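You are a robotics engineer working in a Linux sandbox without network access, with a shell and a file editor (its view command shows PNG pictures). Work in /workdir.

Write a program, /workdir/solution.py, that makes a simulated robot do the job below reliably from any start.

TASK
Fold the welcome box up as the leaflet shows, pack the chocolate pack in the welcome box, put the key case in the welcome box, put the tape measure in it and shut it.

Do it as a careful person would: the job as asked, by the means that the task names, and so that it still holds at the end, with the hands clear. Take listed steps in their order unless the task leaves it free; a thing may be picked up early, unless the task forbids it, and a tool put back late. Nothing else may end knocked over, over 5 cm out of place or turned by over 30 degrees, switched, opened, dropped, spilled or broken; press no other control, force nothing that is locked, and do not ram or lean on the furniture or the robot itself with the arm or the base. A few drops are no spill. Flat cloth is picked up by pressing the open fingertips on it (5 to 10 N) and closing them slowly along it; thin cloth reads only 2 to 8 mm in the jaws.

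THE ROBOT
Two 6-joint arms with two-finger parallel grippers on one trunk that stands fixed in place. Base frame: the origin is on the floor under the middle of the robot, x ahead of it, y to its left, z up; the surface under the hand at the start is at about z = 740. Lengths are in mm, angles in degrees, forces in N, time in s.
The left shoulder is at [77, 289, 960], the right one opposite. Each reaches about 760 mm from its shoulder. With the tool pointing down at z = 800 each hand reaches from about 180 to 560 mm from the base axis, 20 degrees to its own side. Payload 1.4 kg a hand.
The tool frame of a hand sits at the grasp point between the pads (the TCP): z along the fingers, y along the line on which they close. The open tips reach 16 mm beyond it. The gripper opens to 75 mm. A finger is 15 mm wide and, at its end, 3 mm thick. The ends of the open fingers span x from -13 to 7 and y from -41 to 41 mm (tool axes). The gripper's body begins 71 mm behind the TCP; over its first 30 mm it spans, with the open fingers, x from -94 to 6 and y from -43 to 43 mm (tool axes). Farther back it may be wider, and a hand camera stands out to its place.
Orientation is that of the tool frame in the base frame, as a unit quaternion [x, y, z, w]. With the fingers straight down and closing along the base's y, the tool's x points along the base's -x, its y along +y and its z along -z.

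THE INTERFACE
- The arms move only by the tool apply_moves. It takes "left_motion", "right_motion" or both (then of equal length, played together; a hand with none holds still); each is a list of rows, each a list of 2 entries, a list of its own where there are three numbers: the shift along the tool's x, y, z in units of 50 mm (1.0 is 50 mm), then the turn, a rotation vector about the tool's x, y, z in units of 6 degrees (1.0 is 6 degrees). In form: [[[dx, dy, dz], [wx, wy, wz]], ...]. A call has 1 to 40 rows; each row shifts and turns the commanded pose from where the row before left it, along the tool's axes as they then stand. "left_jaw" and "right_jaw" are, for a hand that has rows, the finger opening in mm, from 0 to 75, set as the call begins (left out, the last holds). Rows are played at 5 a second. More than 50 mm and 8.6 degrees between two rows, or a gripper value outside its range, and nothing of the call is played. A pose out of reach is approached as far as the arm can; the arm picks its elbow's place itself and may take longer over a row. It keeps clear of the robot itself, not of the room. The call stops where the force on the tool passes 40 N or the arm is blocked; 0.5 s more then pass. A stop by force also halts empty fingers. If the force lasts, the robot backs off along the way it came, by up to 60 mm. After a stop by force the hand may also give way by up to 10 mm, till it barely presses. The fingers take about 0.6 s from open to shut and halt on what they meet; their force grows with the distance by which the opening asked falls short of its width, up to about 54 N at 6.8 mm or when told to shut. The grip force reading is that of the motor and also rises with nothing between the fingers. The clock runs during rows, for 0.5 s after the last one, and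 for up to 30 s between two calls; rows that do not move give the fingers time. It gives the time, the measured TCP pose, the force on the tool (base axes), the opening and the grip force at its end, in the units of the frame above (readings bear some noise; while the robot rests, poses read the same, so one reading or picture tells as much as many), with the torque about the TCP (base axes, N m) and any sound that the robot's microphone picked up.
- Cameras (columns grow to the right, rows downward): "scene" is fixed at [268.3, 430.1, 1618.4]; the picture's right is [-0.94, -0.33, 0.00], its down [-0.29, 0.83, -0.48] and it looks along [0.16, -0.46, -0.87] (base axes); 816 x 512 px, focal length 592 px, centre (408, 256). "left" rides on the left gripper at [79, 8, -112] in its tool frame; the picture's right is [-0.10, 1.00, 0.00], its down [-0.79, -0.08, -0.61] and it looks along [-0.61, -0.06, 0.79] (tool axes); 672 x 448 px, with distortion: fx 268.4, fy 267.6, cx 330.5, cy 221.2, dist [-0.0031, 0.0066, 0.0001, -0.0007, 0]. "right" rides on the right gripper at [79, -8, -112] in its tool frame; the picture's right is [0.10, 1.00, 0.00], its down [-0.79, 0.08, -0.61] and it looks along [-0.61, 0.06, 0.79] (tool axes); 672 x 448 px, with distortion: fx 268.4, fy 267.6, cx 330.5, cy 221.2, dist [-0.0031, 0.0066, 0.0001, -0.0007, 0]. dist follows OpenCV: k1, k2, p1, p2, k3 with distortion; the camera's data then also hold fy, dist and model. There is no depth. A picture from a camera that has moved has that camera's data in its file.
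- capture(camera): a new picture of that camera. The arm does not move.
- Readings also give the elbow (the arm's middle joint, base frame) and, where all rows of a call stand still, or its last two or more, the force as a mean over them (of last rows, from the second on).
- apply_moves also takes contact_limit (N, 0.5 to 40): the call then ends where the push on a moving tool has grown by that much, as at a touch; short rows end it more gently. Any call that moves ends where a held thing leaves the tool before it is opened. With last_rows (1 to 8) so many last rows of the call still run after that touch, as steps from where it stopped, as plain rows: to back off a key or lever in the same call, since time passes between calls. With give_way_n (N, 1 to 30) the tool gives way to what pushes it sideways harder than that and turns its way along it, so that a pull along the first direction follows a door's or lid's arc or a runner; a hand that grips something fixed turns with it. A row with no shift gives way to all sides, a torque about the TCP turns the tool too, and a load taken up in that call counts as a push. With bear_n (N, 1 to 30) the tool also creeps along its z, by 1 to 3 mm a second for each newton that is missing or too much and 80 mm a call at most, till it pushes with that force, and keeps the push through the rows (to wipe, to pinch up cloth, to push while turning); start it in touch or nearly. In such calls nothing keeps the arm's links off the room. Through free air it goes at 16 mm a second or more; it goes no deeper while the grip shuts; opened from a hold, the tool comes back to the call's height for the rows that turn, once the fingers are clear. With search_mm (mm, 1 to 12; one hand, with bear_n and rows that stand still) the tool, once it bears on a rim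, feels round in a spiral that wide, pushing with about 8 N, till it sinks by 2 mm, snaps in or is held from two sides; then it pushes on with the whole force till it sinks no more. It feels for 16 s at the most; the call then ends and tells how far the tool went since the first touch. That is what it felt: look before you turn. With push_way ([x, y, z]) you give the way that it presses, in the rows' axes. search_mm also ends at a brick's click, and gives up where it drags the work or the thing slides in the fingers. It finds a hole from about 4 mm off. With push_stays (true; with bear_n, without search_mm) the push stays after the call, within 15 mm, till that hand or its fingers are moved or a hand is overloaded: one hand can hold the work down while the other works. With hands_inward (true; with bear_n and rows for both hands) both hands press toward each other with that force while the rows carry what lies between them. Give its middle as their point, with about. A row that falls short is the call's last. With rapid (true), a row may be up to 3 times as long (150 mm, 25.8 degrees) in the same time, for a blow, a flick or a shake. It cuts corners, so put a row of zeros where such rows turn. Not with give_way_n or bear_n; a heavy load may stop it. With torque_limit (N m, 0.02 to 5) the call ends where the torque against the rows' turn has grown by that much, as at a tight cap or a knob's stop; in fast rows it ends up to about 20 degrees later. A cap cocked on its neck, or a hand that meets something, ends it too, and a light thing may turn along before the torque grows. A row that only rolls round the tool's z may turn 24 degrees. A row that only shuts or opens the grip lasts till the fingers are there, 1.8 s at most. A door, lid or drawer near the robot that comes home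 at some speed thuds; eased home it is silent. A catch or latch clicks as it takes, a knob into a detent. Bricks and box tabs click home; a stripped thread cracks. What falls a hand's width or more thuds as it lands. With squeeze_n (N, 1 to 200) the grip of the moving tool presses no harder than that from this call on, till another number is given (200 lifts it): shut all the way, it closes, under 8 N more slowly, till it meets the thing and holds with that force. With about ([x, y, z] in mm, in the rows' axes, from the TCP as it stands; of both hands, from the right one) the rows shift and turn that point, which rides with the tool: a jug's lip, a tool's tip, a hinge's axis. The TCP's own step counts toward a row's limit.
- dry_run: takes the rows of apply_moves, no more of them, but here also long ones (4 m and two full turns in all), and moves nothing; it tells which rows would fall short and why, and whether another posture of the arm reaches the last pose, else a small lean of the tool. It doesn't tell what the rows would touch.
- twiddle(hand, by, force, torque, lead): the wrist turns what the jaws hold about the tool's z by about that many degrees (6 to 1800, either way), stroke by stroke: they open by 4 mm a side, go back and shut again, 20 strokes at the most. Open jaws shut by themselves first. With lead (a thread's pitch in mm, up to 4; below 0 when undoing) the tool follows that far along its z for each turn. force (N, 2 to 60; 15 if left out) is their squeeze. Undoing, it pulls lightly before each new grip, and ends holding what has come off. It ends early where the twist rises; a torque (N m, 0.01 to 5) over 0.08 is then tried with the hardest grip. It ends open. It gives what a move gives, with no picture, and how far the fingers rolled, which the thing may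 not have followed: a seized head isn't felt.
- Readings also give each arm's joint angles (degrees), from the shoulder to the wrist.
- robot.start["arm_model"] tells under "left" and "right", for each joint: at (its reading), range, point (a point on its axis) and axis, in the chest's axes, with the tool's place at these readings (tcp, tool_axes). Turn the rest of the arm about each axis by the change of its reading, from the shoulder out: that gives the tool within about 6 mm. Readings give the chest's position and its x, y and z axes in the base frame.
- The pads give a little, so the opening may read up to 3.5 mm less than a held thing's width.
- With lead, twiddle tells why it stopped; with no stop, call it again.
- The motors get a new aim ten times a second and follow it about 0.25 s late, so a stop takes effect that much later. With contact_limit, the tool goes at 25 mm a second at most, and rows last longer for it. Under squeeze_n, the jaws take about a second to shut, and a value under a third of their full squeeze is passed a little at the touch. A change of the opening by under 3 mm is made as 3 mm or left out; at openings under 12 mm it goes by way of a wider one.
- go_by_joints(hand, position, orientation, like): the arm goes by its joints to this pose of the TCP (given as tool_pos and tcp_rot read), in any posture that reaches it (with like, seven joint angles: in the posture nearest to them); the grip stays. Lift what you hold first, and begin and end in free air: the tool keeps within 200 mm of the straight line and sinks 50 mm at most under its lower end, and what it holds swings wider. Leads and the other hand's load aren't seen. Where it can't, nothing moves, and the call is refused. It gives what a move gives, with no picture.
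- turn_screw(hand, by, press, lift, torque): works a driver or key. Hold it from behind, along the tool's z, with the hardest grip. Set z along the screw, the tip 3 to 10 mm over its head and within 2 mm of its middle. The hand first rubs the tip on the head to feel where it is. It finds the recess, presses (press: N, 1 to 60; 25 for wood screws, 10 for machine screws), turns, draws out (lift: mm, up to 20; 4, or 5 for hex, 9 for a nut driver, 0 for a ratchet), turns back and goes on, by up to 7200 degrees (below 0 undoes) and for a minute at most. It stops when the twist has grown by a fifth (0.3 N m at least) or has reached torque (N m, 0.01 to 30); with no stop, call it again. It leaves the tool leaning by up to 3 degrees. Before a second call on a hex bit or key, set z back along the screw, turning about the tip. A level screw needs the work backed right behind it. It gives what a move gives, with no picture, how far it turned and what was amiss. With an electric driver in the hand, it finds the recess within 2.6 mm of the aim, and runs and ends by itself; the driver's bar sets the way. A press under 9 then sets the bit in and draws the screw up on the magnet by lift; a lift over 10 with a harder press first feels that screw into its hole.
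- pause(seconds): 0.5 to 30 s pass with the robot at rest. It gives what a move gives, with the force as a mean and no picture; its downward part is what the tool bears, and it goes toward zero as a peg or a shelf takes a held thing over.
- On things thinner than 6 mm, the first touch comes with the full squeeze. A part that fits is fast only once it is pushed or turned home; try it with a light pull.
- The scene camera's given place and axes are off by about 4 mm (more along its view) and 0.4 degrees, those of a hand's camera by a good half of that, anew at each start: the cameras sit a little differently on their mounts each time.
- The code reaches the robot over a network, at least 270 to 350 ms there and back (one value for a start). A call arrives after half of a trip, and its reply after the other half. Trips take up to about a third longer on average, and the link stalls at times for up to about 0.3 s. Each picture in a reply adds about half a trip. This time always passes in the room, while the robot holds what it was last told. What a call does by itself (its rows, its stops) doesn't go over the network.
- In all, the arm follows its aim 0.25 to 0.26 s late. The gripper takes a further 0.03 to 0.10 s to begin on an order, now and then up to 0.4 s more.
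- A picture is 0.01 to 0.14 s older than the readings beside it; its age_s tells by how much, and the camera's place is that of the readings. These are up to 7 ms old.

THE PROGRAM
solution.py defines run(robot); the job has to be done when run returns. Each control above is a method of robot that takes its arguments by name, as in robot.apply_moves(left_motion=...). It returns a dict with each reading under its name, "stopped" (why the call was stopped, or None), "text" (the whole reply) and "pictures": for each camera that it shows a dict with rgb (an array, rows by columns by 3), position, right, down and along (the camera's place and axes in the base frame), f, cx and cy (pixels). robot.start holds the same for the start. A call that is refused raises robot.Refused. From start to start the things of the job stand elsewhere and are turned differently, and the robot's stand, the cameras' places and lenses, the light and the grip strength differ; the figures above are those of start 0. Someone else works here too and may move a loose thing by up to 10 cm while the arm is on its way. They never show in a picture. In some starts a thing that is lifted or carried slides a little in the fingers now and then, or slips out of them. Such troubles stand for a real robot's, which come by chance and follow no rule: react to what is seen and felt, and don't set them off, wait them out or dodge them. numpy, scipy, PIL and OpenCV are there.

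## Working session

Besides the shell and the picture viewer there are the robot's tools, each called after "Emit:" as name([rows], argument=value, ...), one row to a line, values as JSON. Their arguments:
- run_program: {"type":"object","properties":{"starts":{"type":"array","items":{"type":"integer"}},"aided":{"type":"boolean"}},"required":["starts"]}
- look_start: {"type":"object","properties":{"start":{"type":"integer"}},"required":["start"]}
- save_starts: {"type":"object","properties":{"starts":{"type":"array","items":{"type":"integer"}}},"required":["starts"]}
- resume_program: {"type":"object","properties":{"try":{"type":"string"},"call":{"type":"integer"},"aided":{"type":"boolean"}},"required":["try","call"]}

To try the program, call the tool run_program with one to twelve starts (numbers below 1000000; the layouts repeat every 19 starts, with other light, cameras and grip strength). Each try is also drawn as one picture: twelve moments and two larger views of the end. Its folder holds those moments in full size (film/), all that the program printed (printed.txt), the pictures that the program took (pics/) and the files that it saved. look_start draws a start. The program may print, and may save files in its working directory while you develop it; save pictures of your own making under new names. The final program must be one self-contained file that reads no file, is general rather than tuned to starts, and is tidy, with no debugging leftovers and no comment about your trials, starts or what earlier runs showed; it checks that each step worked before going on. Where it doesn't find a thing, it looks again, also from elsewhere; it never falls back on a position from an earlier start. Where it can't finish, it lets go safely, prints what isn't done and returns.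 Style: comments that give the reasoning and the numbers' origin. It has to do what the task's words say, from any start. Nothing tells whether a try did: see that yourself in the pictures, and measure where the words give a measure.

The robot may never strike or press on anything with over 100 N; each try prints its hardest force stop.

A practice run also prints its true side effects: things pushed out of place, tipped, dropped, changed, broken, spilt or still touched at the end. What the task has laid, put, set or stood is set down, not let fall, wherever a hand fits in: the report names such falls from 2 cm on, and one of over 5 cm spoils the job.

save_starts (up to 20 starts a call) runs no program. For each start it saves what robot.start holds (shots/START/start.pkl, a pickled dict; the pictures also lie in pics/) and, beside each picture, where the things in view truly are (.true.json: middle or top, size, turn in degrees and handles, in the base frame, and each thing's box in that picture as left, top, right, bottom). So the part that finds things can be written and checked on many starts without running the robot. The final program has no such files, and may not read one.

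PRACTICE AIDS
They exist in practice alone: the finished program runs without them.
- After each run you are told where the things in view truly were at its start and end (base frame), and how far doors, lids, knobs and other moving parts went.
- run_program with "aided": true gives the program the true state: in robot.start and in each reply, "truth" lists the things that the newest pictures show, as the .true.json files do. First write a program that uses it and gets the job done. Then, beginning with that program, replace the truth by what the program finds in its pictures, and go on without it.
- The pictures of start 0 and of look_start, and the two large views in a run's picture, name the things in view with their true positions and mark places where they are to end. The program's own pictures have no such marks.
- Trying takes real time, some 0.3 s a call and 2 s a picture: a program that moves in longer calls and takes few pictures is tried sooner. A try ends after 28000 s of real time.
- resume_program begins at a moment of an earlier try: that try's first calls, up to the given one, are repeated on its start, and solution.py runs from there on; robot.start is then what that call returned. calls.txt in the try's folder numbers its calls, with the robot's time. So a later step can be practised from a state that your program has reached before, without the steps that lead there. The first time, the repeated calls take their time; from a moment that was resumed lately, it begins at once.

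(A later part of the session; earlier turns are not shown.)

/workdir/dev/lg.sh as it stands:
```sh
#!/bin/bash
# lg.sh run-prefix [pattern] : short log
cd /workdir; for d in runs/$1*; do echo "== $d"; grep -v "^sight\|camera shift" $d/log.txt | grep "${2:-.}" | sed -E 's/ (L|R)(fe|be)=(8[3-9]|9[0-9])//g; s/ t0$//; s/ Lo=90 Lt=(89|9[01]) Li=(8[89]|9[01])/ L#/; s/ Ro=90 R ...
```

```bash
cd /workdir; dev/lg.sh 080_start4 "STOP" 200; dev/lg.sh 080_start4 . 260 | sed -n '/>> packing/,$p' | head -30; dev/lg.sh 080_start7 . 200 | sed -n '/>> moving the choc/,/>> folding the back/p' | head -24;  dev/lg.sh 080_start7 . 170 | sed -n '/>> shutting/,$p' | head -34
```

```text
== runs/080_start4
   #235 STOP row 2 (left hand): the held thing left the tool [-0.6, 0.3, 0.2] [-0.6, -0.1, 0.1]
   #238 STOP row 2 (left hand): the held thing left the tool [0.0, 0.3, 0.8] [-0.6, 0.0, 0.0]
   #247 STOP row 4 (left hand): the held thing left the tool [0.8, -1.0, -0.9] [0.1, -0.2, -0.6]
   #304 STOP row 2 (left hand): the force on the tool passed its limit at 40 N [0.6, -0.4, 0.4] [-0.3, 0.7, -0.5]
   #329 STOP row 30 (right hand): the held thing left the tool [0.1, -0.3, 1.0] [-2.7, -1.8, -0.2]
>> packing the chocolate pack
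   #323 right chocolate pack fit 0.97 at (318,-347,158) err (-1,0,0)
#327 grip 49.8 10.6 R (-104,-350,2) d(-3,1,-2) F(-0.4,-0.2,2.3) | tuck=-1 Lo=90 Lt=88 Li=91 Ro=90 Rt=92 Ri=88 Rw=10 box 409,12 y2
   #329 STOP row 30 (right hand): the held thing left the tool [0.1, -0.3, 1.0] [-2.7, -1.8, -0.2]
SNAG stopped in row 30 (right hand): the held thing left the tool
#338 seen 2v q0.91 err (-0.4,-1.5,-0.1)  | Lo=90 Lt=88 Li=91 Ro=90 Rt=92 Ri=88 Rw=10 box 409,13 y2
inside chocolate pack [0.0, 0.13] {'name': 'chocolate pack', 'centre': [426.0, -129.0, 785.0], 'size': [110.0, 50.0, 16.0], 'yaw': -88.0, 'tilt': 45, 'foot_top_z': [740.0, 829.0]}
   #339 right chocolate pack fit 0.75 at (440,-117,77) err (13,15,-14)
   #339 right tape measure fit 0.87 at (500,352,62) err (-1,-6,1)
>> packing the chocolate pack
   #341 right chocolate pack fit 0.81 at (428,-148,90) err (0,2,-1)
   #343 right chocolate pack fit 0.97 at (428,-150,90) err (0,0,-1)
#349 grip 0.0 15.4 R (10,-160,14) d(-3,-1,11) F(1.4,0.3,-3.0) | F=89 B=89 lid=-20 Lt=88 Li=91 R# Rw=7 box 418,16 y4
SNAG the fingers missed the chocolate pack
#356 seen 2v q0.92 err (-0.8,-0.7,-0.1)  | Lo=90 Lt=88 Li=91 R# Rw=7 box 418,16 y4
inside chocolate pack [0.0, 0.0] {'name': 'chocolate pack', 'centre': [434.0, -146.0, 748.0], 'size': [110.0, 50.0, 16.0], 'yaw': -86.0, 'tilt': 0, 'foot_top_z': [740.0, 756.0]}
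   #357 right chocolate pack fit 0.89 at (434,-151,92) err (-2,-1,-1)
   #357 right tape measure fit 0.89 at (501,351,64) err (0,-7,3)
>> packing the chocolate pack
   #360 right chocolate pack fit 0.87 at (435,-149,93) err (0,1,-0)
   #360 right tape measure fit 0.50 at (351,-296,38) err (-150,-653,-23)
#366 grip 49.8 9.1 R (3,-162,1) d(-3,0,-2) F(-0.1,-0.1,0.2) | F=89 B=89 lid=-20 Lt=88 Li=91 R# Rw=7 box 418,16 y4
#372 down R (2,-1,2) d(-2,-1,-2) F(-0.2,-0.2,0.4) | F=90 lid=-17 tuck=2 Lo=90 Lt=88 Li=91 R# Rw=8 box 275,301,798 y-32 t76
#384 seen 7v q0.14? err (81.7,-96.9,-66.2) lid-5 Rw-19 | F=90 B=91 lid=-17 tuck=2 Lt=88 Li=91 Lw=2 R# Rw=8 box 275,301,798 y-32 t76
GAVE UP GiveUp('finding the box again')
end F=90 B=91 lid=-17 tuck=2 Lt=88 Li=91 Lw=2 R# Rw=8 box 275,301,798 y-32 t76 t 851.7
>> moving the chocolate pack aside
   #42 right chocolate pack fit 0.99 at (340,-375,109) err (3,-1,-0)
#48 grip 50.0 8.7 R (29,-340,2) d(-1,1,-2) F(-0.3,-0.2,1.9) |  box 355,-33 y-5
   #50 STOP row 11 (right hand): the held thing left the tool [-0.6, -0.4, -0.7] [-0.3, -0.8, -0.8]
SNAG stopped in row 11 (right hand): the held thing left the tool
   #57 right key case fit 0.72 at (409,364,76) err (-1,-7,-5)
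   #57 right tape measure fit 0.62 at (466,236,14) err (-5,-4,-2)
   #58 scene key case fit 0.88 at (408,371,81) err (-2,0,1)
   #58 scene tape measure fit 0.91 at (470,241,18) err (-1,1,3)
   #61 left key case fit 0.90 at (408,371,80) err (-2,0,-0)
   #61 left tape measure fit 0.91 at (468,242,18) err (-3,2,3)
   #62 scene key case fit 0.74 at (409,372,80) err (-1,2,-0)
   #62 scene tape measure fit 0.91 at (469,241,16) err (-1,1,1)
   #64 right chocolate pack fit 0.96 at (315,-402,151) err (0,1,2)
   #64 right tape measure fit 0.89 at (468,234,16) err (-2,-6,1)
>> moving the tape measure aside
   #66 left key case fit 0.85 at (409,369,79) err (-1,-1,-1)
   #66 left tape measure fit 0.88 at (469,240,14) err (-2,0,-1)
#72 grip 51.4 15.9 L (93,284,1) d(-3,1,-3) F(-0.3,-0.1,1.3) |  box 355,-33 y-5
#77 down L (128,341,1) d(-1,-2,-1) F(-0.1,0.3,0.4) |  box 355,-33 y-5
   #81 left tape measure fit 0.91 at (510,295,60) err (-1,3,-1)
>> turning the blank
   #87 STOP row 3 (left hand): the force on the tool passed its limit at 40 N [1.1, 0.5, 2.3] [-0.9, -0.2, -0.7]
SNAG stopped in row 3 (left hand): the force on the tool passed its limit at 40 N
>> shutting the lid
#480 in L (-10,13,128) d(13,-2,6) F(1.4,1.1,-1.1) | F=90 B=91 lid=43 tuck=90 L# Lw=95 Rw=95 box 437,-1 y0
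#481 104 L (-22,15,118) d(3,0,3) F(1.2,0.1,-3.3) | F=90 B=91 lid=52 tuck=91 L# Lw=95 Rw=95 box 436,0 y0
#482 117 L (-25,18,110) d(-4,2,-3) F(2.6,-0.9,-5.4) | F=90 B=91 lid=60 tuck=93 L# Lw=95 Rw=95 box 436,1 y0
#483 lid 56 L (-28,18,103) d(-4,3,-4) F(2.3,0.2,-3.6) | F=90 B=91 lid=64 tuck=91 L# Lw=95 Rw=95 box 437,1 y0
#484 lid 60 L (-34,28,85) d(-7,13,-15) F(3.4,-2.1,-5.4) | F=90 B=91 lid=76 tuck=71 L# Lw=95 Rw=95 box 441,6 y-2
#485 lid 65 L (-35,27,80) d(-6,11,-13) F(3.7,-2.5,-3.8) | F=90 B=91 lid=78 tuck=71 L# Lw=95 Rw=95 box 442,6 y-2
#486 open L (-37,23,83) d(-3,8,-8) F(0.1,-1.0,-1.8) | F=90 B=91 lid=77 tuck=59 L# Lw=95 Rw=95 box 443,6 y-2
#487 open L (-42,20,92) d(2,4,-3) F(-0.3,-0.6,-2.0) | F=90 B=91 lid=74 tuck=56 L# Lw=95 Rt=90 Rw=95 box 443,5 y-2
flap [    0.  5197.  3381. -1874.] [12.  0. -3.]
SNAG the tuck flap stayed outside
#499 seen 4v q0.90? err (1.2,0.2,0.3) Lw+8 Rw+3 | lid=45 tuck=56 Lo=90 Lt=90 Lw=95 R# Rw=95 box 442,6 y-2
>> shutting the lid
#502 in L (-16,18,116) d(9,3,-1) F(1.1,0.3,-0.6) | F=90 B=91 lid=66 tuck=61 L# Lw=95 Rw=95 box 449,6 y-3
#503 104 L (-34,23,99) d(-8,7,-13) F(1.6,-0.4,-1.4) | F=90 B=91 lid=72 tuck=60 L# Lw=95 Rw=95 box 453,6 y-4
#504 117 L (-37,24,93) d(-14,8,-17) F(1.9,-0.3,-1.4) | F=90 B=91 lid=76 tuck=60 L# Lw=95 Rw=95 box 454,6 y-4
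#505 lid 57 L (-37,23,90) d(-12,7,-15) F(1.6,-0.0,-0.7) | F=90 B=91 lid=78 tuck=60 L# Lw=95 Rw=95 box 455,5 y-4
#506 lid 61 L (-37,24,86) d(-9,9,-13) F(3.5,-1.9,-3.8) | F=90 B=91 lid=80 tuck=61 L# Lw=95 Rw=95 box 456,5 y-4
#507 lid 65 L (-31,25,83) d(-2,9,-10) F(2.0,-0.9,-2.0) | F=90 B=91 lid=82 tuck=61 L# Lw=95 Rw=95 box 463,5 y-6
#508 open L (-38,21,82) d(-4,5,-9) F(-0.4,0.0,-0.5) | F=90 B=91 lid=78 tuck=56 L# Lw=95 Rw=95 box 463,5 y-6
#509 open L (-45,20,91) d(0,5,-4) F(-0.7,0.2,-0.9) | F=90 B=91 lid=76 tuck=56 L# Lw=95 Rw=95 box 463,5 y-6
flap [    0.  4459.  2085. -2229.] [12. -9. -6.]
SNAG the tuck flap stayed outside
#521 seen 4v q0.90 err (1.5,-0.6,0.5) Lw+10 | lid=49 tuck=56 Lo=90 Lt=90 Lw=95 R# Rw=95 box 463,5 y-6
>> shutting the lid
#524 in L (-16,18,117) d(9,3,-1) F(1.1,0.1,-1.1) | F=90 B=91 lid=65 tuck=63 L# Lw=95 Rw=95 box 473,3 y-8
#525 104 L (-34,23,99) d(-8,7,-12) F(0.9,0.2,-0.3) | F=90 B=91 lid=72 tuck=62 L# Lw=95 Rw=95 box 474,3 y-8
#526 117 L (-36,25,94) d(-14,9,-15) F(2.0,-1.0,-3.1) | F=90 B=91 lid=76 tuck=62 L# Lw=95 Rw=95 box 474,3 y-8
#527 lid 57 L (-28,25,96) d(-3,9,-8) F(3.5,-2.3,-4.5) | F=90 B=91 lid=76 tuck=62 L# Lw=95 Rw=95 box 484,1 y-10
#528 lid 61 L (-30,24,91) d(-2,9,-8) F(2.1,-1.1,-2.4) | F=90 B=91 lid=79 tuck=62 L# Lw=95 Rw=95 box 484,1 y-10
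#529 lid 65 L (-31,25,85) d(-2,9,-9) F(2.6,-1.4,-2.5) | F=90 B=91 lid=82 tuck=62 L# Lw=95 Rw=95 box 484,1 y-10
#530 open L (-39,19,84) d(-5,4,-8) F(-0.4,0.3,-0.7) | F=90 B=91 lid=77 tuck=56 L# Lw=95 Rw=95 box 484,1 y-10
#531 open L (-45,19,91) d(0,4,-5) F(-0.5,-0.0,-1.5) | F=90 B=91 lid=76 tuck=56 L# Lw=95 Rw=95 box 484,1 y-10
flap [    0.  3258.  3290. -2319.] [12. -6. -9.]
```

```bash
cd /workdir; for s in 077_start1/ 077_start11 080_start16 080_start6; do dev/lg.sh $s . 130 | sed -n '/>> shutting/,/^flap/p' | sed -E 's/F=[0-9]+ B=[0-9]+ //; s/ L#.* box/ box/' ; done
```

```text
>> shutting the lid
#462 in L (-9,17,142) d(1,2,-3) F(1.6,-0.3,-3.1) | lid=30 tuck=98 box 421,-3 y-3
#463 104 L (-10,17,136) d(3,1,4) F(2.4,-2.3,-7.4) | lid=33 tuck=107 box 421,-3 y-3
#464 117 L (-12,18,129) d(-2,3,-1) F(2.8,-2.0,-8.3) | lid=39 tuck=119 box 421,-3 y-3
#465 lid 47 L (-21,18,116) d(-3,3,-3) F(2.9,-0.6,-6.2) | lid=49 tuck=119 box 421,-3 y-3
#466 lid 56 L (-30,19,99) d(-5,3,-8) F(1.9,0.6,-4.8) | lid=61 tuck=117 box 421,-3 y-3
#467 lid 65 L (-34,19,84) d(-5,4,-10) F(0.7,1.6,-2.9) | lid=72 tuck=116 box 421,-3 y-3
#468 open L (-35,19,86) d(-1,3,-5) F(-1.1,0.7,-1.2) | lid=71 tuck=103 box 422,-2 y-3
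#469 open L (-42,20,90) d(2,4,-5) F(-1.2,0.1,-1.6) | lid=72 tuck=102 box 422,-2 y-3
flap [    0. -4543. -6763. -7465.] [ 0.   0.  -1.5]
>> shutting the lid
#472 in L (-11,15,126) d(11,0,3) F(1.5,0.2,-3.3) | lid=42 tuck=96 box 427,-4 y0
#473 104 L (-21,15,117) d(4,-1,1) F(0.4,1.1,-2.2) | lid=50 tuck=100 box 427,-4 y0
#474 117 L (-24,16,111) d(-3,0,-2) F(1.3,-0.0,-3.9) | lid=56 tuck=105 box 427,-4 y0
#475 lid 55 L (-26,16,110) d(-2,1,2) F(3.6,-2.8,-7.7) | lid=57 tuck=104 box 427,-4 y0
#476 lid 60 L (-24,15,107) d(3,-1,7) F(6.5,-4.4,-12.3) | lid=57 tuck=106 box 430,-4 y-1
#477 lid 65 L (-32,23,82) d(-3,8,-11) F(1.1,0.4,-8.4) | lid=75 tuck=102 box 430,-1 y-1
#478 open L (-47,36,66) d(-13,20,-26) F(-0.4,-1.2,-2.8) | lid=88 tuck=92 box 426,4 y-1
#479 open L (-54,25,82) d(-9,10,-13) F(0.3,-0.5,-1.1) | lid=88 tuck=92 box 426,4 y-1
flap [    0. -4794. -6682. -6916.] [ 6.   3.  -1.5]
>> shutting the lid
#493 in L (-8,15,143) d(4,-1,1) F(1.5,0.0,-3.1) | lid=27 tuck=100 box 413,-2 y1
#494 104 L (-9,15,136) d(5,-1,6) F(1.0,-0.6,-5.5) | lid=32 tuck=110 box 413,-2 y1
#495 117 L (-12,16,129) d(0,0,2) F(1.7,-0.7,-6.4) | lid=38 tuck=120 box 412,-2 y1
#496 lid 48 L (-20,16,115) d(-1,1,-2) F(1.9,-0.1,-5.9) | lid=48 tuck=121 box 412,-2 y1
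#497 lid 56 L (-27,16,101) d(-3,1,-4) F(1.1,0.9,-4.9) | lid=59 tuck=120 box 412,-2 y1
#498 lid 65 L (-32,17,88) d(-3,1,-5) F(1.6,-0.3,-4.9) | lid=67 tuck=119 box 412,-2 y1
#499 open L (-35,17,89) d(-1,1,-3) F(-0.5,0.7,-1.1) | lid=68 tuck=105 box 413,-1 y1
#500 open L (-39,18,95) d(6,2,-1) F(-1.8,1.2,-0.4) | lid=66 tuck=105 box 413,-1 y1
flap [    0. -3864. -6212. -7768.] [ 0.   3.  -1.5]grep: runs/077_start1/calls.txt/log.txt: Not a directory
grep: runs/077_start1/ck_040.pkl/log.txt: Not a directory
grep: runs/077_start1/ck_057.pkl/log.txt: Not a directory
grep: runs/077_start1/ck_068.pkl/log.txt: Not a directory
grep: runs/077_start1/ck_100.pkl/log.txt: Not a directory
grep: runs/077_start1/ck_122.pkl/log.txt: Not a directory
grep: runs/077_start1/ck_131.pkl/log.txt: Not a directory
grep: runs/077_start1/ck_140.pkl/log.txt: Not a directory
grep: runs/077_start1/ck_163.pkl/log.txt: Not a directory
grep: runs/077_start1/ck_186.pkl/log.txt: Not a directory
grep: runs/077_start1/ck_198.pkl/log.txt: Not a directory
grep: runs/077_start1/ck_272.pkl/log.txt: Not a directory
grep: runs/077_start1/ck_284.pkl/log.txt: Not a directory
grep: runs/077_start1/ck_333.pkl/log.txt: Not a directory
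grep: runs/077_start1/ck_352.pkl/log.txt: Not a directory
grep: runs/077_start1/ck_371.pkl/log.txt: Not a directory
grep: runs/077_start1/ck_399.pkl/log.txt: Not a directory
grep: runs/077_start1/ck_416.pkl/log.txt: Not a directory
grep: runs/077_start1/ck_430.pkl/log.txt: Not a directory
grep: runs/077_start1/ck_441.pkl/log.txt: Not a directory
grep: runs/077_start1/ck_450.pkl/log.txt: Not a directory
grep: runs/077_start1/d068_box.pkl/log.txt: Not a directory
grep: runs/077_start1/d100_box.pkl/log.txt: Not a directory
grep: runs/077_start1/d122_box.pkl/log.txt: Not a directory
grep: runs/077_start1/d131_box.pkl/log.txt: Not a directory
grep: runs/077_start1/d140_box.pkl/log.txt: Not a directory
grep: runs/077_start1/d162_box.pkl/log.txt: Not a directory
grep: runs/077_start1/d185_box.pkl/log.txt: Not a directory
grep: runs/077_start1/d198_box.pkl/log.txt: Not a directory
grep: runs/077_start1/d272_box.pkl/log.txt: Not a directory
grep: runs/077_start1/d284_box.pkl/log.txt: Not a directory
grep: runs/077_start1/d333_box.pkl/log.txt: Not a directory
grep: runs/077_start1/d352_box.pkl/log.txt: Not a directory
grep: runs/077_start1/d371_box.pkl/log.txt: Not a directory
grep: runs/077_start1/d399_box.pkl/log.txt: Not a directory
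grep: runs/077_start1/d416_box.pkl/log.txt: Not a directory
grep: runs/077_start1/d430_box.pkl/log.txt: Not a directory
grep: runs/077_start1/d441_box.pkl/log.txt: Not a directory
grep: runs/077_start1/d450_box.pkl/log.txt: Not a directory
grep: runs/077_start1/d469_box.pkl/log.txt: Not a directory
grep: runs/077_start1/film/log.txt: No such file or directory
grep: runs/077_start1/film.png/log.txt: Not a directory
grep: runs/077_start1/log.txt/log.txt: Not a directory
grep: runs/077_start1/pics/log.txt: No such file or directory
grep: runs/077_start1/printed.txt/log.txt: Not a directory
grep: runs/077_start1/solution.py/log.txt: Not a directory
```

```bash
cd /workdir; for s in 077_start1 080_start16 080_start6 080_start7; do grep -B1 -m1 ">> shutting" runs/$s/log.txt | head -1 | cut -c1-90; done; for s in 077_start1 077_start11 080_start16 080_start6 080_start7 080_start4; do echo $s; grep "seen" runs/$s/log.txt | sed 's/|.*//' | awk '{ if (NF>6 || $3!="2v") print }' | cut -c1-90 | tr '\n' ';'; echo; done; cat dev/p/48_things.py
```

```text
#450 seen 2v q0.98 err (1.4,0.3,-0.7) tuck-9 | tuck=55 Lbe=90 Lo=90 Lt=91 Li=89 Lw=94 Rfe=
#470 seen 2v q0.97 err (0.7,0.3,0.6) tuck-9 | tuck=55 Lfe=90 Lo=90 Lt=90 Li=89 Lw=94 Rfe=9
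#490 seen 4v q0.96 err (-0.7,0.3,-0.3)  | tuck=55 Lfe=90 Lo=90 Lt=90 Lw=94 Rfe=90 Ro=90 Rt
#478 seen 2v q0.96 err (-0.1,-1.1,-0.0) tuck-8 | tuck=54 Lfe=90 Lo=90 Lt=90 Li=89 Lw=95 Rf
077_start1
#162 seen 4v q0.96 err (0.6,-0.2,-0.3)  ;#185 seen 4v q0.94 err (0.8,0.4,-0.5)  ;#272 seen 2v q0.96 err (0.8,0.2,-0.7) Rt+5 ;#284 seen 2v q0.96 err (1.4,0.4,-0.7) Rt+5 Ri-4 ;#441 seen 2v q0.97 err (0.7,0.2,-0.8) tuck-9 ;#450 seen 2v q0.98 err (1.4,0.3,-0.7) tuck-9 ;
077_start11
#164 seen 4v q0.91? err (-0.3,-1.3,-0.0)  ;#187 seen 4v q0.91 err (-0.1,-0.6,-0.4)  ;#268 seen 2v q0.95 err (0.2,-1.0,-0.4) Rt+4 ;
080_start16
#188 seen 4v q0.96 err (-1.1,-0.0,0.1)  ;#211 seen 4v q0.95 err (-1.0,-0.2,0.9)  ;#303 seen 2v q0.95 err (-0.6,1.0,0.1) Rt+4 ;#470 seen 2v q0.97 err (0.7,0.3,0.6) tuck-9 ;
080_start6
#159 seen 4v q0.98 err (-0.9,0.1,0.1)  ;#182 seen 2v q0.99 err (0.7,0.9,-0.3) Lfe+3 ;#222 seen 4v q0.95 err (-1.0,0.7,0.4)  ;#245 seen 4v q0.93 err (-0.9,-0.1,0.0)  ;#326 seen 2v q0.96 err (0.7,1.5,0.1) Rt+3 ;#490 seen 4v q0.96 err (-0.7,0.3,-0.3)  ;#513 seen 4v q0.93 err (0.9,1.0,0.0) lid-4 ;
080_start7
#176 seen 2v q0.97 err (0.2,-0.7,-0.3) Lfe+3 ;#235 seen 4v q0.93 err (-1.0,0.3,-0.1)  ;#315 seen 2v q0.98 err (0.1,0.4,0.4) Rt+3 ;#478 seen 2v q0.96 err (-0.1,-1.1,-0.0) tuck-8 ;#499 seen 4v q0.90? err (1.2,0.2,0.3) Lw+8 Rw+3 ;#521 seen 4v q0.90 err (1.5,-0.6,0.5) Lw+10 ;#543 seen 4v q0.86 err (1.0,0.1,0.7) Lw+13 Rw+3 ;#565 seen 4v q0.90 err (1.1,-0.7,-0.2) Lw+17 ;
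080_start4
#166 seen 4v q0.95 err (-0.5,-1.4,-0.1)  ;#189 seen 4v q0.94 err (-1.0,-1.2,-0.5)  ;#258 seen 2v q0.96 err (-1.1,-1.0,-0.4) Rt+4 ;#270 seen 2v q0.95 err (-0.6,-0.8,-0.4) Rt+5 ;#384 seen 7v q0.14? err (81.7,-96.9,-66.2) lid-5 Rw-19 ;


# ---------------------------------------------------------------- seeing the things to be packed

# Length, width and the squeeze that holds each without harm (N), in the order in which they are packed.
ITEMS = {"chocolate pack": (110, 50, 8), "key case": (95, 48, 14), "tape measure": (52, 52, 14)}
THICKNESS = 16.0
# Red, brown and yellow as hues (degrees) in a picture balanced so that the table is grey. Glare leaves a hue as it is.
HUES = {"chocolate pack": (-22, 13), "key case": (15, 54), "tape measure": (58, 100)}


def item_corners(name, place, heights=(0,)):
    length, width = ITEMS[name][:2]
    outline = np.array([[1, 1], [-1, 1], [-1, -1], [1, -1]]) * [length / 2, width / 2]
    if length == width:     # the tape measure's corners are round
        outline = np.array([corner * cut for corner in outline for cut in ((1, 0.68), (0.68, 1))])
    return carry(box_at(place), [[x, y, z] for z in heights for x, y in outline])


def item_evidence(picture, camera, name):
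    """1 where a pixel has the thing's colour, -1 where it is bare table, 0 where it is dark or blue and could hide it."""
    ground = picture.from_above(camera, picture.rgb, TABLE, np.arange(280, 680, 6.0), np.arange(-600, 600, 6.0)).reshape(-1, 3)
    ground = ground[(ground[:, 0] > ground[:, 2] + 8) & (ground[:, 0] > 70)]
    table = np.median(ground, 0) if len(ground) > 20 else np.array([165.0, 150, 125])
    r, g, b = np.moveaxis(picture.rgb / table, 2, 0)
    hue, chroma = np.degrees(np.arctan2(g - b, r - g)), np.hypot(r - g, g - b) / (r + 0.15)
    low, high = HUES[name]
    return np.where((hue > low) & (hue < high) & (chroma > 0.125), 1.0, -1.0 * ((r > 0.45) & (picture.blue < 0.1))).astype(np.float32)


def silhouette(picture, camera, corners, shape, corner=(0, 0), scale=1):
    """The convex outline of some points as a mask that begins at the pixel `corner`."""
    mask = np.zeros(shape, np.uint8)
    pixels = (picture.pixels(carry(inv(camera), corners)) - corner + 0.5) * scale - 0.5
    cv2.fillConvexPoly(mask, cv2.convexHull(np.clip(8 * pixels, -1e5, 1e5).astype(np.int32)), 1, shift=3)
    return mask > 0


def locate_item(picture, camera, name):
    """A thing's place on the table and how well its outline fits there (1 at best), or None and 0."""
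    evidence = item_evidence(picture, camera, name)
    count, labels, stats, middles = cv2.connectedComponentsWithStats(cv2.morphologyEx((evidence > 0).astype(np.uint8), cv2.MORPH_OPEN, np.ones((3, 3))))
    best = (None, 0.0)
    for blob in range(1, count):
        ray = camera[:3, :3] @ picture.rays(middles[blob])
        middle = camera[:3, 3] + ray * (TABLE + THICKNESS / 2 - camera[2, 3]) / min(ray[2], -0.05)
        if not (150 < middle[0] < 850 and abs(middle[1]) < 750):
            continue
        pixels = picture.pixels(carry(inv(camera), item_corners(name, [*middle[:2], 0], (0, THICKNESS))))
        area = cv2.contourArea(cv2.convexHull(pixels.astype(np.float32)))
        if not 0.3 * area < stats[blob, cv2.CC_STAT_AREA] < 2.2 * area:
            continue
        # Work on a window round the blob, enlarged so that small outlines are drawn finely enough.
        half, scale = int(np.ptp(pixels, axis=0).max()) + 4, int(np.clip(np.sqrt(9000 / area), 1, 4))
        corner = np.round(middles[blob]).astype(int) - half
        window = np.pad(evidence, half + 1)[corner[1] + half + 1:, corner[0] + half + 1:][:2 * half, :2 * half]
        window = cv2.resize(window, None, fx=scale, fy=scale)

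        def outline(place):
            return silhouette(picture, camera, item_corners(name, place, (0, THICKNESS)), window.shape, corner, scale)

        def worth(place):
            # Print on the thing looks like table, so table counts against it only half.
            inside = window[outline(place)]
            return inside.clip(0).sum() + 0.5 * inside.clip(None, 0).sum()

        place = max((np.array([*middle[:2], yaw]) for yaw in range(0, 180, 15)), key=worth)
        for step in (8, 8, 8, 4, 4, 4, 2, 2, 1, 1, 0.5):
            place = max([place] + [place + sign * step * e for e in np.eye(3) for sign in (1, -1)], key=worth)
        mask = outline(place)
        rim = (cv2.dilate(mask.astype(np.uint8), np.ones((2 * int(half * scale / 8) + 1,) * 2)) > 0) & ~mask
        fit = (window[mask].clip(0).sum() - window[rim].clip(0).sum()) / max(mask.sum(), 1)
        if fit > best[1]:
            best = (place, fit)
    return best
```

```bash
cd /workdir; wc -l dev/p/*.py dev/stub.py dev/dbg.py; cat dev/p/90_lid.py
```

```text
    95 dev/p/10_geom.py
   122 dev/p/20_arm.py
    76 dev/p/30_blank.py
   126 dev/p/40_vision.py
    29 dev/p/45_fingers.py
   236 dev/p/47_fit.py
    75 dev/p/48_things.py
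   305 dev/p/50_rig.py
   110 dev/p/55_frames.py
    66 dev/p/60_survey.py
    80 dev/p/70_slide.py
   114 dev/p/75_across.py
   264 dev/p/80_walls.py
   279 dev/p/85_items.py
   202 dev/p/90_lid.py
   158 dev/p/99_run.py
    40 dev/stub.py
    70 dev/dbg.py
  2447 total


# ---------------------------------------------------------------- the lid

def tuck_frame(lid, tuck):
    return lid_frame(lid) @ pose([0, 0, LID], turn([0, -tuck, 0]))


def both(function):
    return {hand: function(hand) for hand in HANDS}


def open_lid(rig):
    """Bend the lid back, out of the way of the hands that pack."""
    hand, other = HANDS

    def holder(z):
        return floor_holder(rig, other, z)

    def against(lid):
        return inbox(rig, hand, carry(lid_frame(lid), [-7, 50, 100]), 0, 40, 78)

    rig.travel({other: holder(110), hand: inbox(rig, hand, (-20, 120, 180), 0, 40, 78)}, jaws=dict.fromkeys(HANDS, 0))
    rig.move({other: holder(15), hand: against(rig.angles["lid"] + 15)})
    rig.hold_down(other, holder(5), 15)
    angles = np.linspace(rig.angles["lid"], -50, 5)
    rig.angles["lid"] = -22
    rig.move({hand: [against(a) for a in angles]}, 100, push={hand: [box_vector(rig, hand, 2 * lid_frame(a)[:3, 0]) for a in angles]})
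    rig.wait(8)
    rig.move({hand: [against(a) for a in (-30, -10, 10)]}, push={hand: np.zeros((3, 3))})
    rig.let_up()
    rig.move({other: [holder(20), holder(120)], hand: [against(10), inbox(rig, hand, (-10, 150, 180), 0, 30, 78)]}, 160)
    rig.belief.box_moved(4, 2)


def swing_wings(rig):
    """Pinch both wings and fold them in. The hands' pulls cancel, so the box needs no holding."""
    lid = rig.angles["lid"]
    begin = both(lambda hand: rig.angles[hand + " wing"] + 8)

    def wing(hand, angle, lid, *place):
        return on_wing(rig, hand, angle, lid, 90, *place)

    rig.travel(both(lambda h: wing(h, begin[h], lid, 90, 70)), jaws=dict.fromkeys(HANDS, 50))
    rig.move(both(lambda h: wing(h, begin[h], lid)), 80)
    rig.move({}, jaws=dict.fromkeys(HANDS, 0), wait=4)
    state(rig, 'pinch %.1f %.1f' % (rig.width('left'), rig.width('right')))  # dev
    if min(rig.width(hand) for hand in HANDS) < 1:
        raise Snag("the fingers missed a wing")
    rig.angles.update({"lid": 3, "left wing": 52, "right wing": 52})
    rig.move(both(lambda h: [wing(h, a, lid) for a in np.linspace(begin[h], 70, 5)[1:]]), 140, push=dict.fromkeys(HANDS, -2 * UP))
    # The lid is brought upright on the way, where the next step reaches it best.
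    rig.move(both(lambda h: [wing(h, 70, a) for a in np.linspace(lid, 16, 4)[1:]]), 80, push=dict.fromkeys(HANDS, -3 * UP))
    for hand in HANDS:      # one at a time, or the wrists would meet
        rig.move({hand: [wing(hand, a, 16) for a in (80, 90, 100)]}, 120)
        state(rig, 'up')  # dev
        rig.wait(7)
        rig.move({hand: [wing(hand, a, 16) for a in (85, 70)]}, 140)
    rig.move(both(lambda h: wing(h, 55, 6)), 100, push=dict.fromkeys(HANDS, np.zeros(3)))
    rig.move({}, jaws=dict.fromkeys(HANDS, 24), wait=2)
    rig.move(both(lambda h: wing(h, 55, 6, 80, 70)))
    rig.belief.box_moved(5, 3)


def clamp_wings(rig):
    """Squeeze each wing almost flat against the lid between the jaws, so that it then stands square.

    The pads do not slide on card, so the front fingertip follows the arc of one point of the wing."""
    lid = rig.angles["lid"]

    def clamp(hand, wing, opening, lid=lid, radius=46.0, drawn=0.0):
        point = (opening / 2 - CARD / 2 - radius * sind(wing), 92.5 + radius * cosd(wing) + drawn, 64)
        return rig.belief.box() @ lid_frame(lid) @ sided(hand, point, -90, 57)

    def inward(hand, newtons):
        return box_vector(rig, hand, (0, -newtons, 0))

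    begin = min(rig.angles[hand + " wing"] for hand in HANDS)
    rig.travel(both(lambda h: clamp(h, begin, 60, drawn=40)), jaws=dict.fromkeys(HANDS, 60))
    rig.move(both(lambda h: clamp(h, begin, 60, drawn=4)))
    rig.angles.update({"lid": 5, "left wing": 90, "right wing": 90})
    rig.move(both(lambda h: [clamp(h, a, 60) for a in np.linspace(begin, 105, 5)[1:]]), 60, push=both(lambda h: inward(h, 2.5)))
    state(rig, 'in')  # dev
    for wing, opening in ((120, 48), (134, 39), (146, 30), (156, 21)):
        rig.move(both(lambda h: clamp(h, wing, opening)), 60, jaws=dict.fromkeys(HANDS, opening), wait=1,
                 push=both(lambda h: inward(h, np.clip(rig.firmer(h) @ inward(h, 1), 1, 6))))
        state(rig, str(wing))  # dev
    rig.move(both(lambda h: clamp(h, 156, 21, 10)), 100)
    state(rig, 'clamped')  # dev
    rig.wait(SET_TIME)
    rig.move(both(lambda h: clamp(h, 125, 48, 8)), jaws=dict.fromkeys(HANDS, 48), push=dict.fromkeys(HANDS, np.zeros(3)), wait=1)
    rig.move(both(lambda h: [clamp(h, 90, 56, 8), clamp(h, 90, 56, 8, drawn=60)]), 80, jaws=dict.fromkeys(HANDS, 56))
    rig.belief.box_moved(5, 3)


def crease_tuck(rig):
    """Fold the tuck flap. The lid is leant back as the flap comes down, or the wrist could not follow it."""
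    hand, other = HANDS
    lid, tuck = rig.angles["lid"], rig.angles["tuck"]

    def on_tuck(lid, tuck, v=60.0, radius=33.0):
        return rig.belief.box() @ tuck_frame(lid, tuck) @ sided(hand, (0, v, radius), -90, 36)

    rig.travel({other: on_front(rig, other, 90, 105), hand: on_tuck(lid, tuck, 125, 75)}, jaws={other: 30, hand: 50})
    rig.move({other: on_front(rig, other, 90), hand: on_tuck(lid, tuck)}, 100)
    rig.move({}, jaws=dict.fromkeys(HANDS, 0), wait=4)
    state(rig, 'pinch %.1f %.1f' % (rig.width('left'), rig.width('right')))  # dev
    if min(rig.width(h) for h in HANDS) < 1:
        raise Snag("the fingers missed the tuck flap or the front wall")
    rig.angles.update(lid=-2, tuck=46)
    stations = [s for s in ((9, 20), (2, 40), (-6, 60), (-15, 80), (-24, 100)) if s[1] > tuck + 8]
    rig.move({hand: [on_tuck(*s) for s in stations]}, 100)
    state(rig, 'creased')  # dev
    rig.wait(8)
    rig.move({hand: [on_tuck(-15, 80), on_tuck(-4, 62)]}, 140)
    rig.move({}, jaws={hand: 30, other: 24}, wait=2)
    rig.move({hand: on_tuck(-4, 62, 125, 75), other: on_front(rig, other, 90, 110)})
    rig.belief.box_moved(4, 2)


FORK = 40.0     # how far from the tuck flap's crease the fingertips bear on the flap and on the lid


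def fork(rig, point, opening, tilt, finger):
    """The low corner of the left hand's front (-1) or rear (1) fingertip on `point`, the jaws' line rising by `tilt` to the back."""
    middle = point - finger * opening / 2 * np.array([cosd(tilt), 0, sind(tilt)])
    return inbox(rig, "left", (middle[0], 20, middle[2]), -90, 42, 90 + tilt) @ pose([-6, 0, 0])


def on_lid(rig, lid, opening, tilt, off=CARD / 2):
    return fork(rig, carry(lid_frame(lid), [off, 0, LID - FORK]), opening, tilt, 1)


def flap_is_inside(rig, lid):
    """Whether the half shut box's outline fits better with the tuck flap behind the front wall than sticking out."""
    fit = expected_box(rig, [rig.view(hand) for hand in HANDS])[0]
    fit.state = fit.with_creases({"lid": lid, "tuck": 104})
    fit.climb()
    areas = [sum(map(View.cover, fit.views, fit.frames(fit.with_creases({"tuck": tuck})))) for tuck in (104, 75, 60, 45)]
    log('flap', np.round(areas - areas[0]), fit.state[:3] - fit.expected[:3])  # dev
    return np.argmax(areas) == 0


def tuck_in(rig):
    """Take the edge between lid and tuck flap between the fingertips, squeeze the flap in and swing the lid down.

    The flap has to be bent by 108 degrees to pass the front wall, but not for long: its spring is what keeps the lid shut.
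    The hand pushes mostly downward, because 2 N along the table would slide the box."""
    hand = "left"

    def on_tuck(lid, tuck, opening, tilt, off=CARD / 2):
        return fork(rig, carry(tuck_frame(lid, tuck), [off, 0, FORK]), opening, tilt, -1)

    def squeezed(lid, tuck, opening):
        return on_tuck(lid, tuck, opening, lid + tuck / 2 - 88)

    def firmer(least, most_back=2.5):
        back, _, up = rig.firmer(hand) @ rig.belief.box()[:3, :3]
        return box_vector(rig, hand, (np.clip(back, 0, most_back), 0, np.clip(up, -10, -least)))

    # At first only the front fingertip pushes. It slides freely, so it has to follow the angles at which the two creases'
    # springs balance its push. Each has about 4 N mm a degree.
    lid, tuck = rig.angles["lid"], rig.angles["tuck"]
    tucks, tilts = np.linspace(tuck, 90, 6), np.linspace(12, 0, 6)
    lids = np.minimum(lid + 1.1 * (tucks - tuck) * (1 + LID * cosd(tucks) / FORK), 50)
    pushes = [box_vector(rig, hand, -4 * (t - tuck) / FORK * tuck_frame(a, t)[:3, 0]) for a, t in zip(lids, tucks)]
    rig.travel({hand: [rig.eased(hand, on_tuck(lid, tuck, 60, 12, 30) @ pose([0, 0, -70])), on_tuck(lid, tuck, 60, 12, 20)]}, jaws={hand: 60})
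    rig.angles.update(lid=30, tuck=66)      # what they spring back to if this fails
    rig.move({hand: [on_tuck(a, t, 60, tilt) for a, t, tilt in zip(lids, tucks, tilts)]}, 70, push={hand: pushes})
    state(rig, 'in', [hand])  # dev
    taken = lids[-1] + 4
    for tuck, opening in ((104, 50), (117, 42)):
        rig.move({hand: squeezed(taken, tuck, opening)}, 90, jaws={hand: opening}, push={hand: firmer(3.5)})
        state(rig, str(tuck), [hand])  # dev
    for lids in np.linspace(taken, 65, 7)[1:].reshape(3, 2):
        rig.move({hand: [squeezed(a, 117, 42) for a in lids]}, 110, push={hand: firmer(3)})
        state(rig, 'lid %d' % lids[1], [hand])  # dev
    # The flap's end is now 15 mm below the front wall's top.
    for lid, opening, tilt in ((68, 52, 25), (70, 70, 8)):
        rig.move({hand: on_lid(rig, lid, opening, tilt)}, 100, jaws={hand: opening}, push={hand: firmer(3, 0)})
        state(rig, 'open', [hand])  # dev
    if not flap_is_inside(rig, 70):
        raise Snag("the tuck flap stayed outside")


def shut_lid(rig):
    """Bring the tuck flap in, unless it is, and keep the lid pressed down with the rear fingertip until its crease has set."""
    hand = "left"
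    if rig.angles["lid"] < 65:
        tuck_in(rig)
    else:
        rig.travel({hand: [rig.eased(hand, on_lid(rig, 70, 70, 8, off)) for off in (90, 10)]}, jaws={hand: 70})
    rig.angles.update(lid=90, tuck=90)
    # The front finger is kept high and outside, where it cannot land on the front wall.
    rig.move({hand: [on_lid(rig, a, 70, tilt) for a, tilt in ((76, 0), (83, -6), (90, -10))]}, 60, push={hand: [-5 * UP] * 3})
    state(rig, 'down', [hand])  # dev
    rig.move({}, push={hand: -12 * UP})
    rig.wait(SET_TIME)
    rig.move({}, push={hand: np.zeros(3)})
    rig.move({hand: on_lid(rig, 90, 70, -10, 70)}, 80)
    state(rig, 'left', [hand])  # dev
    rig.belief.box_moved(6, 4)
```

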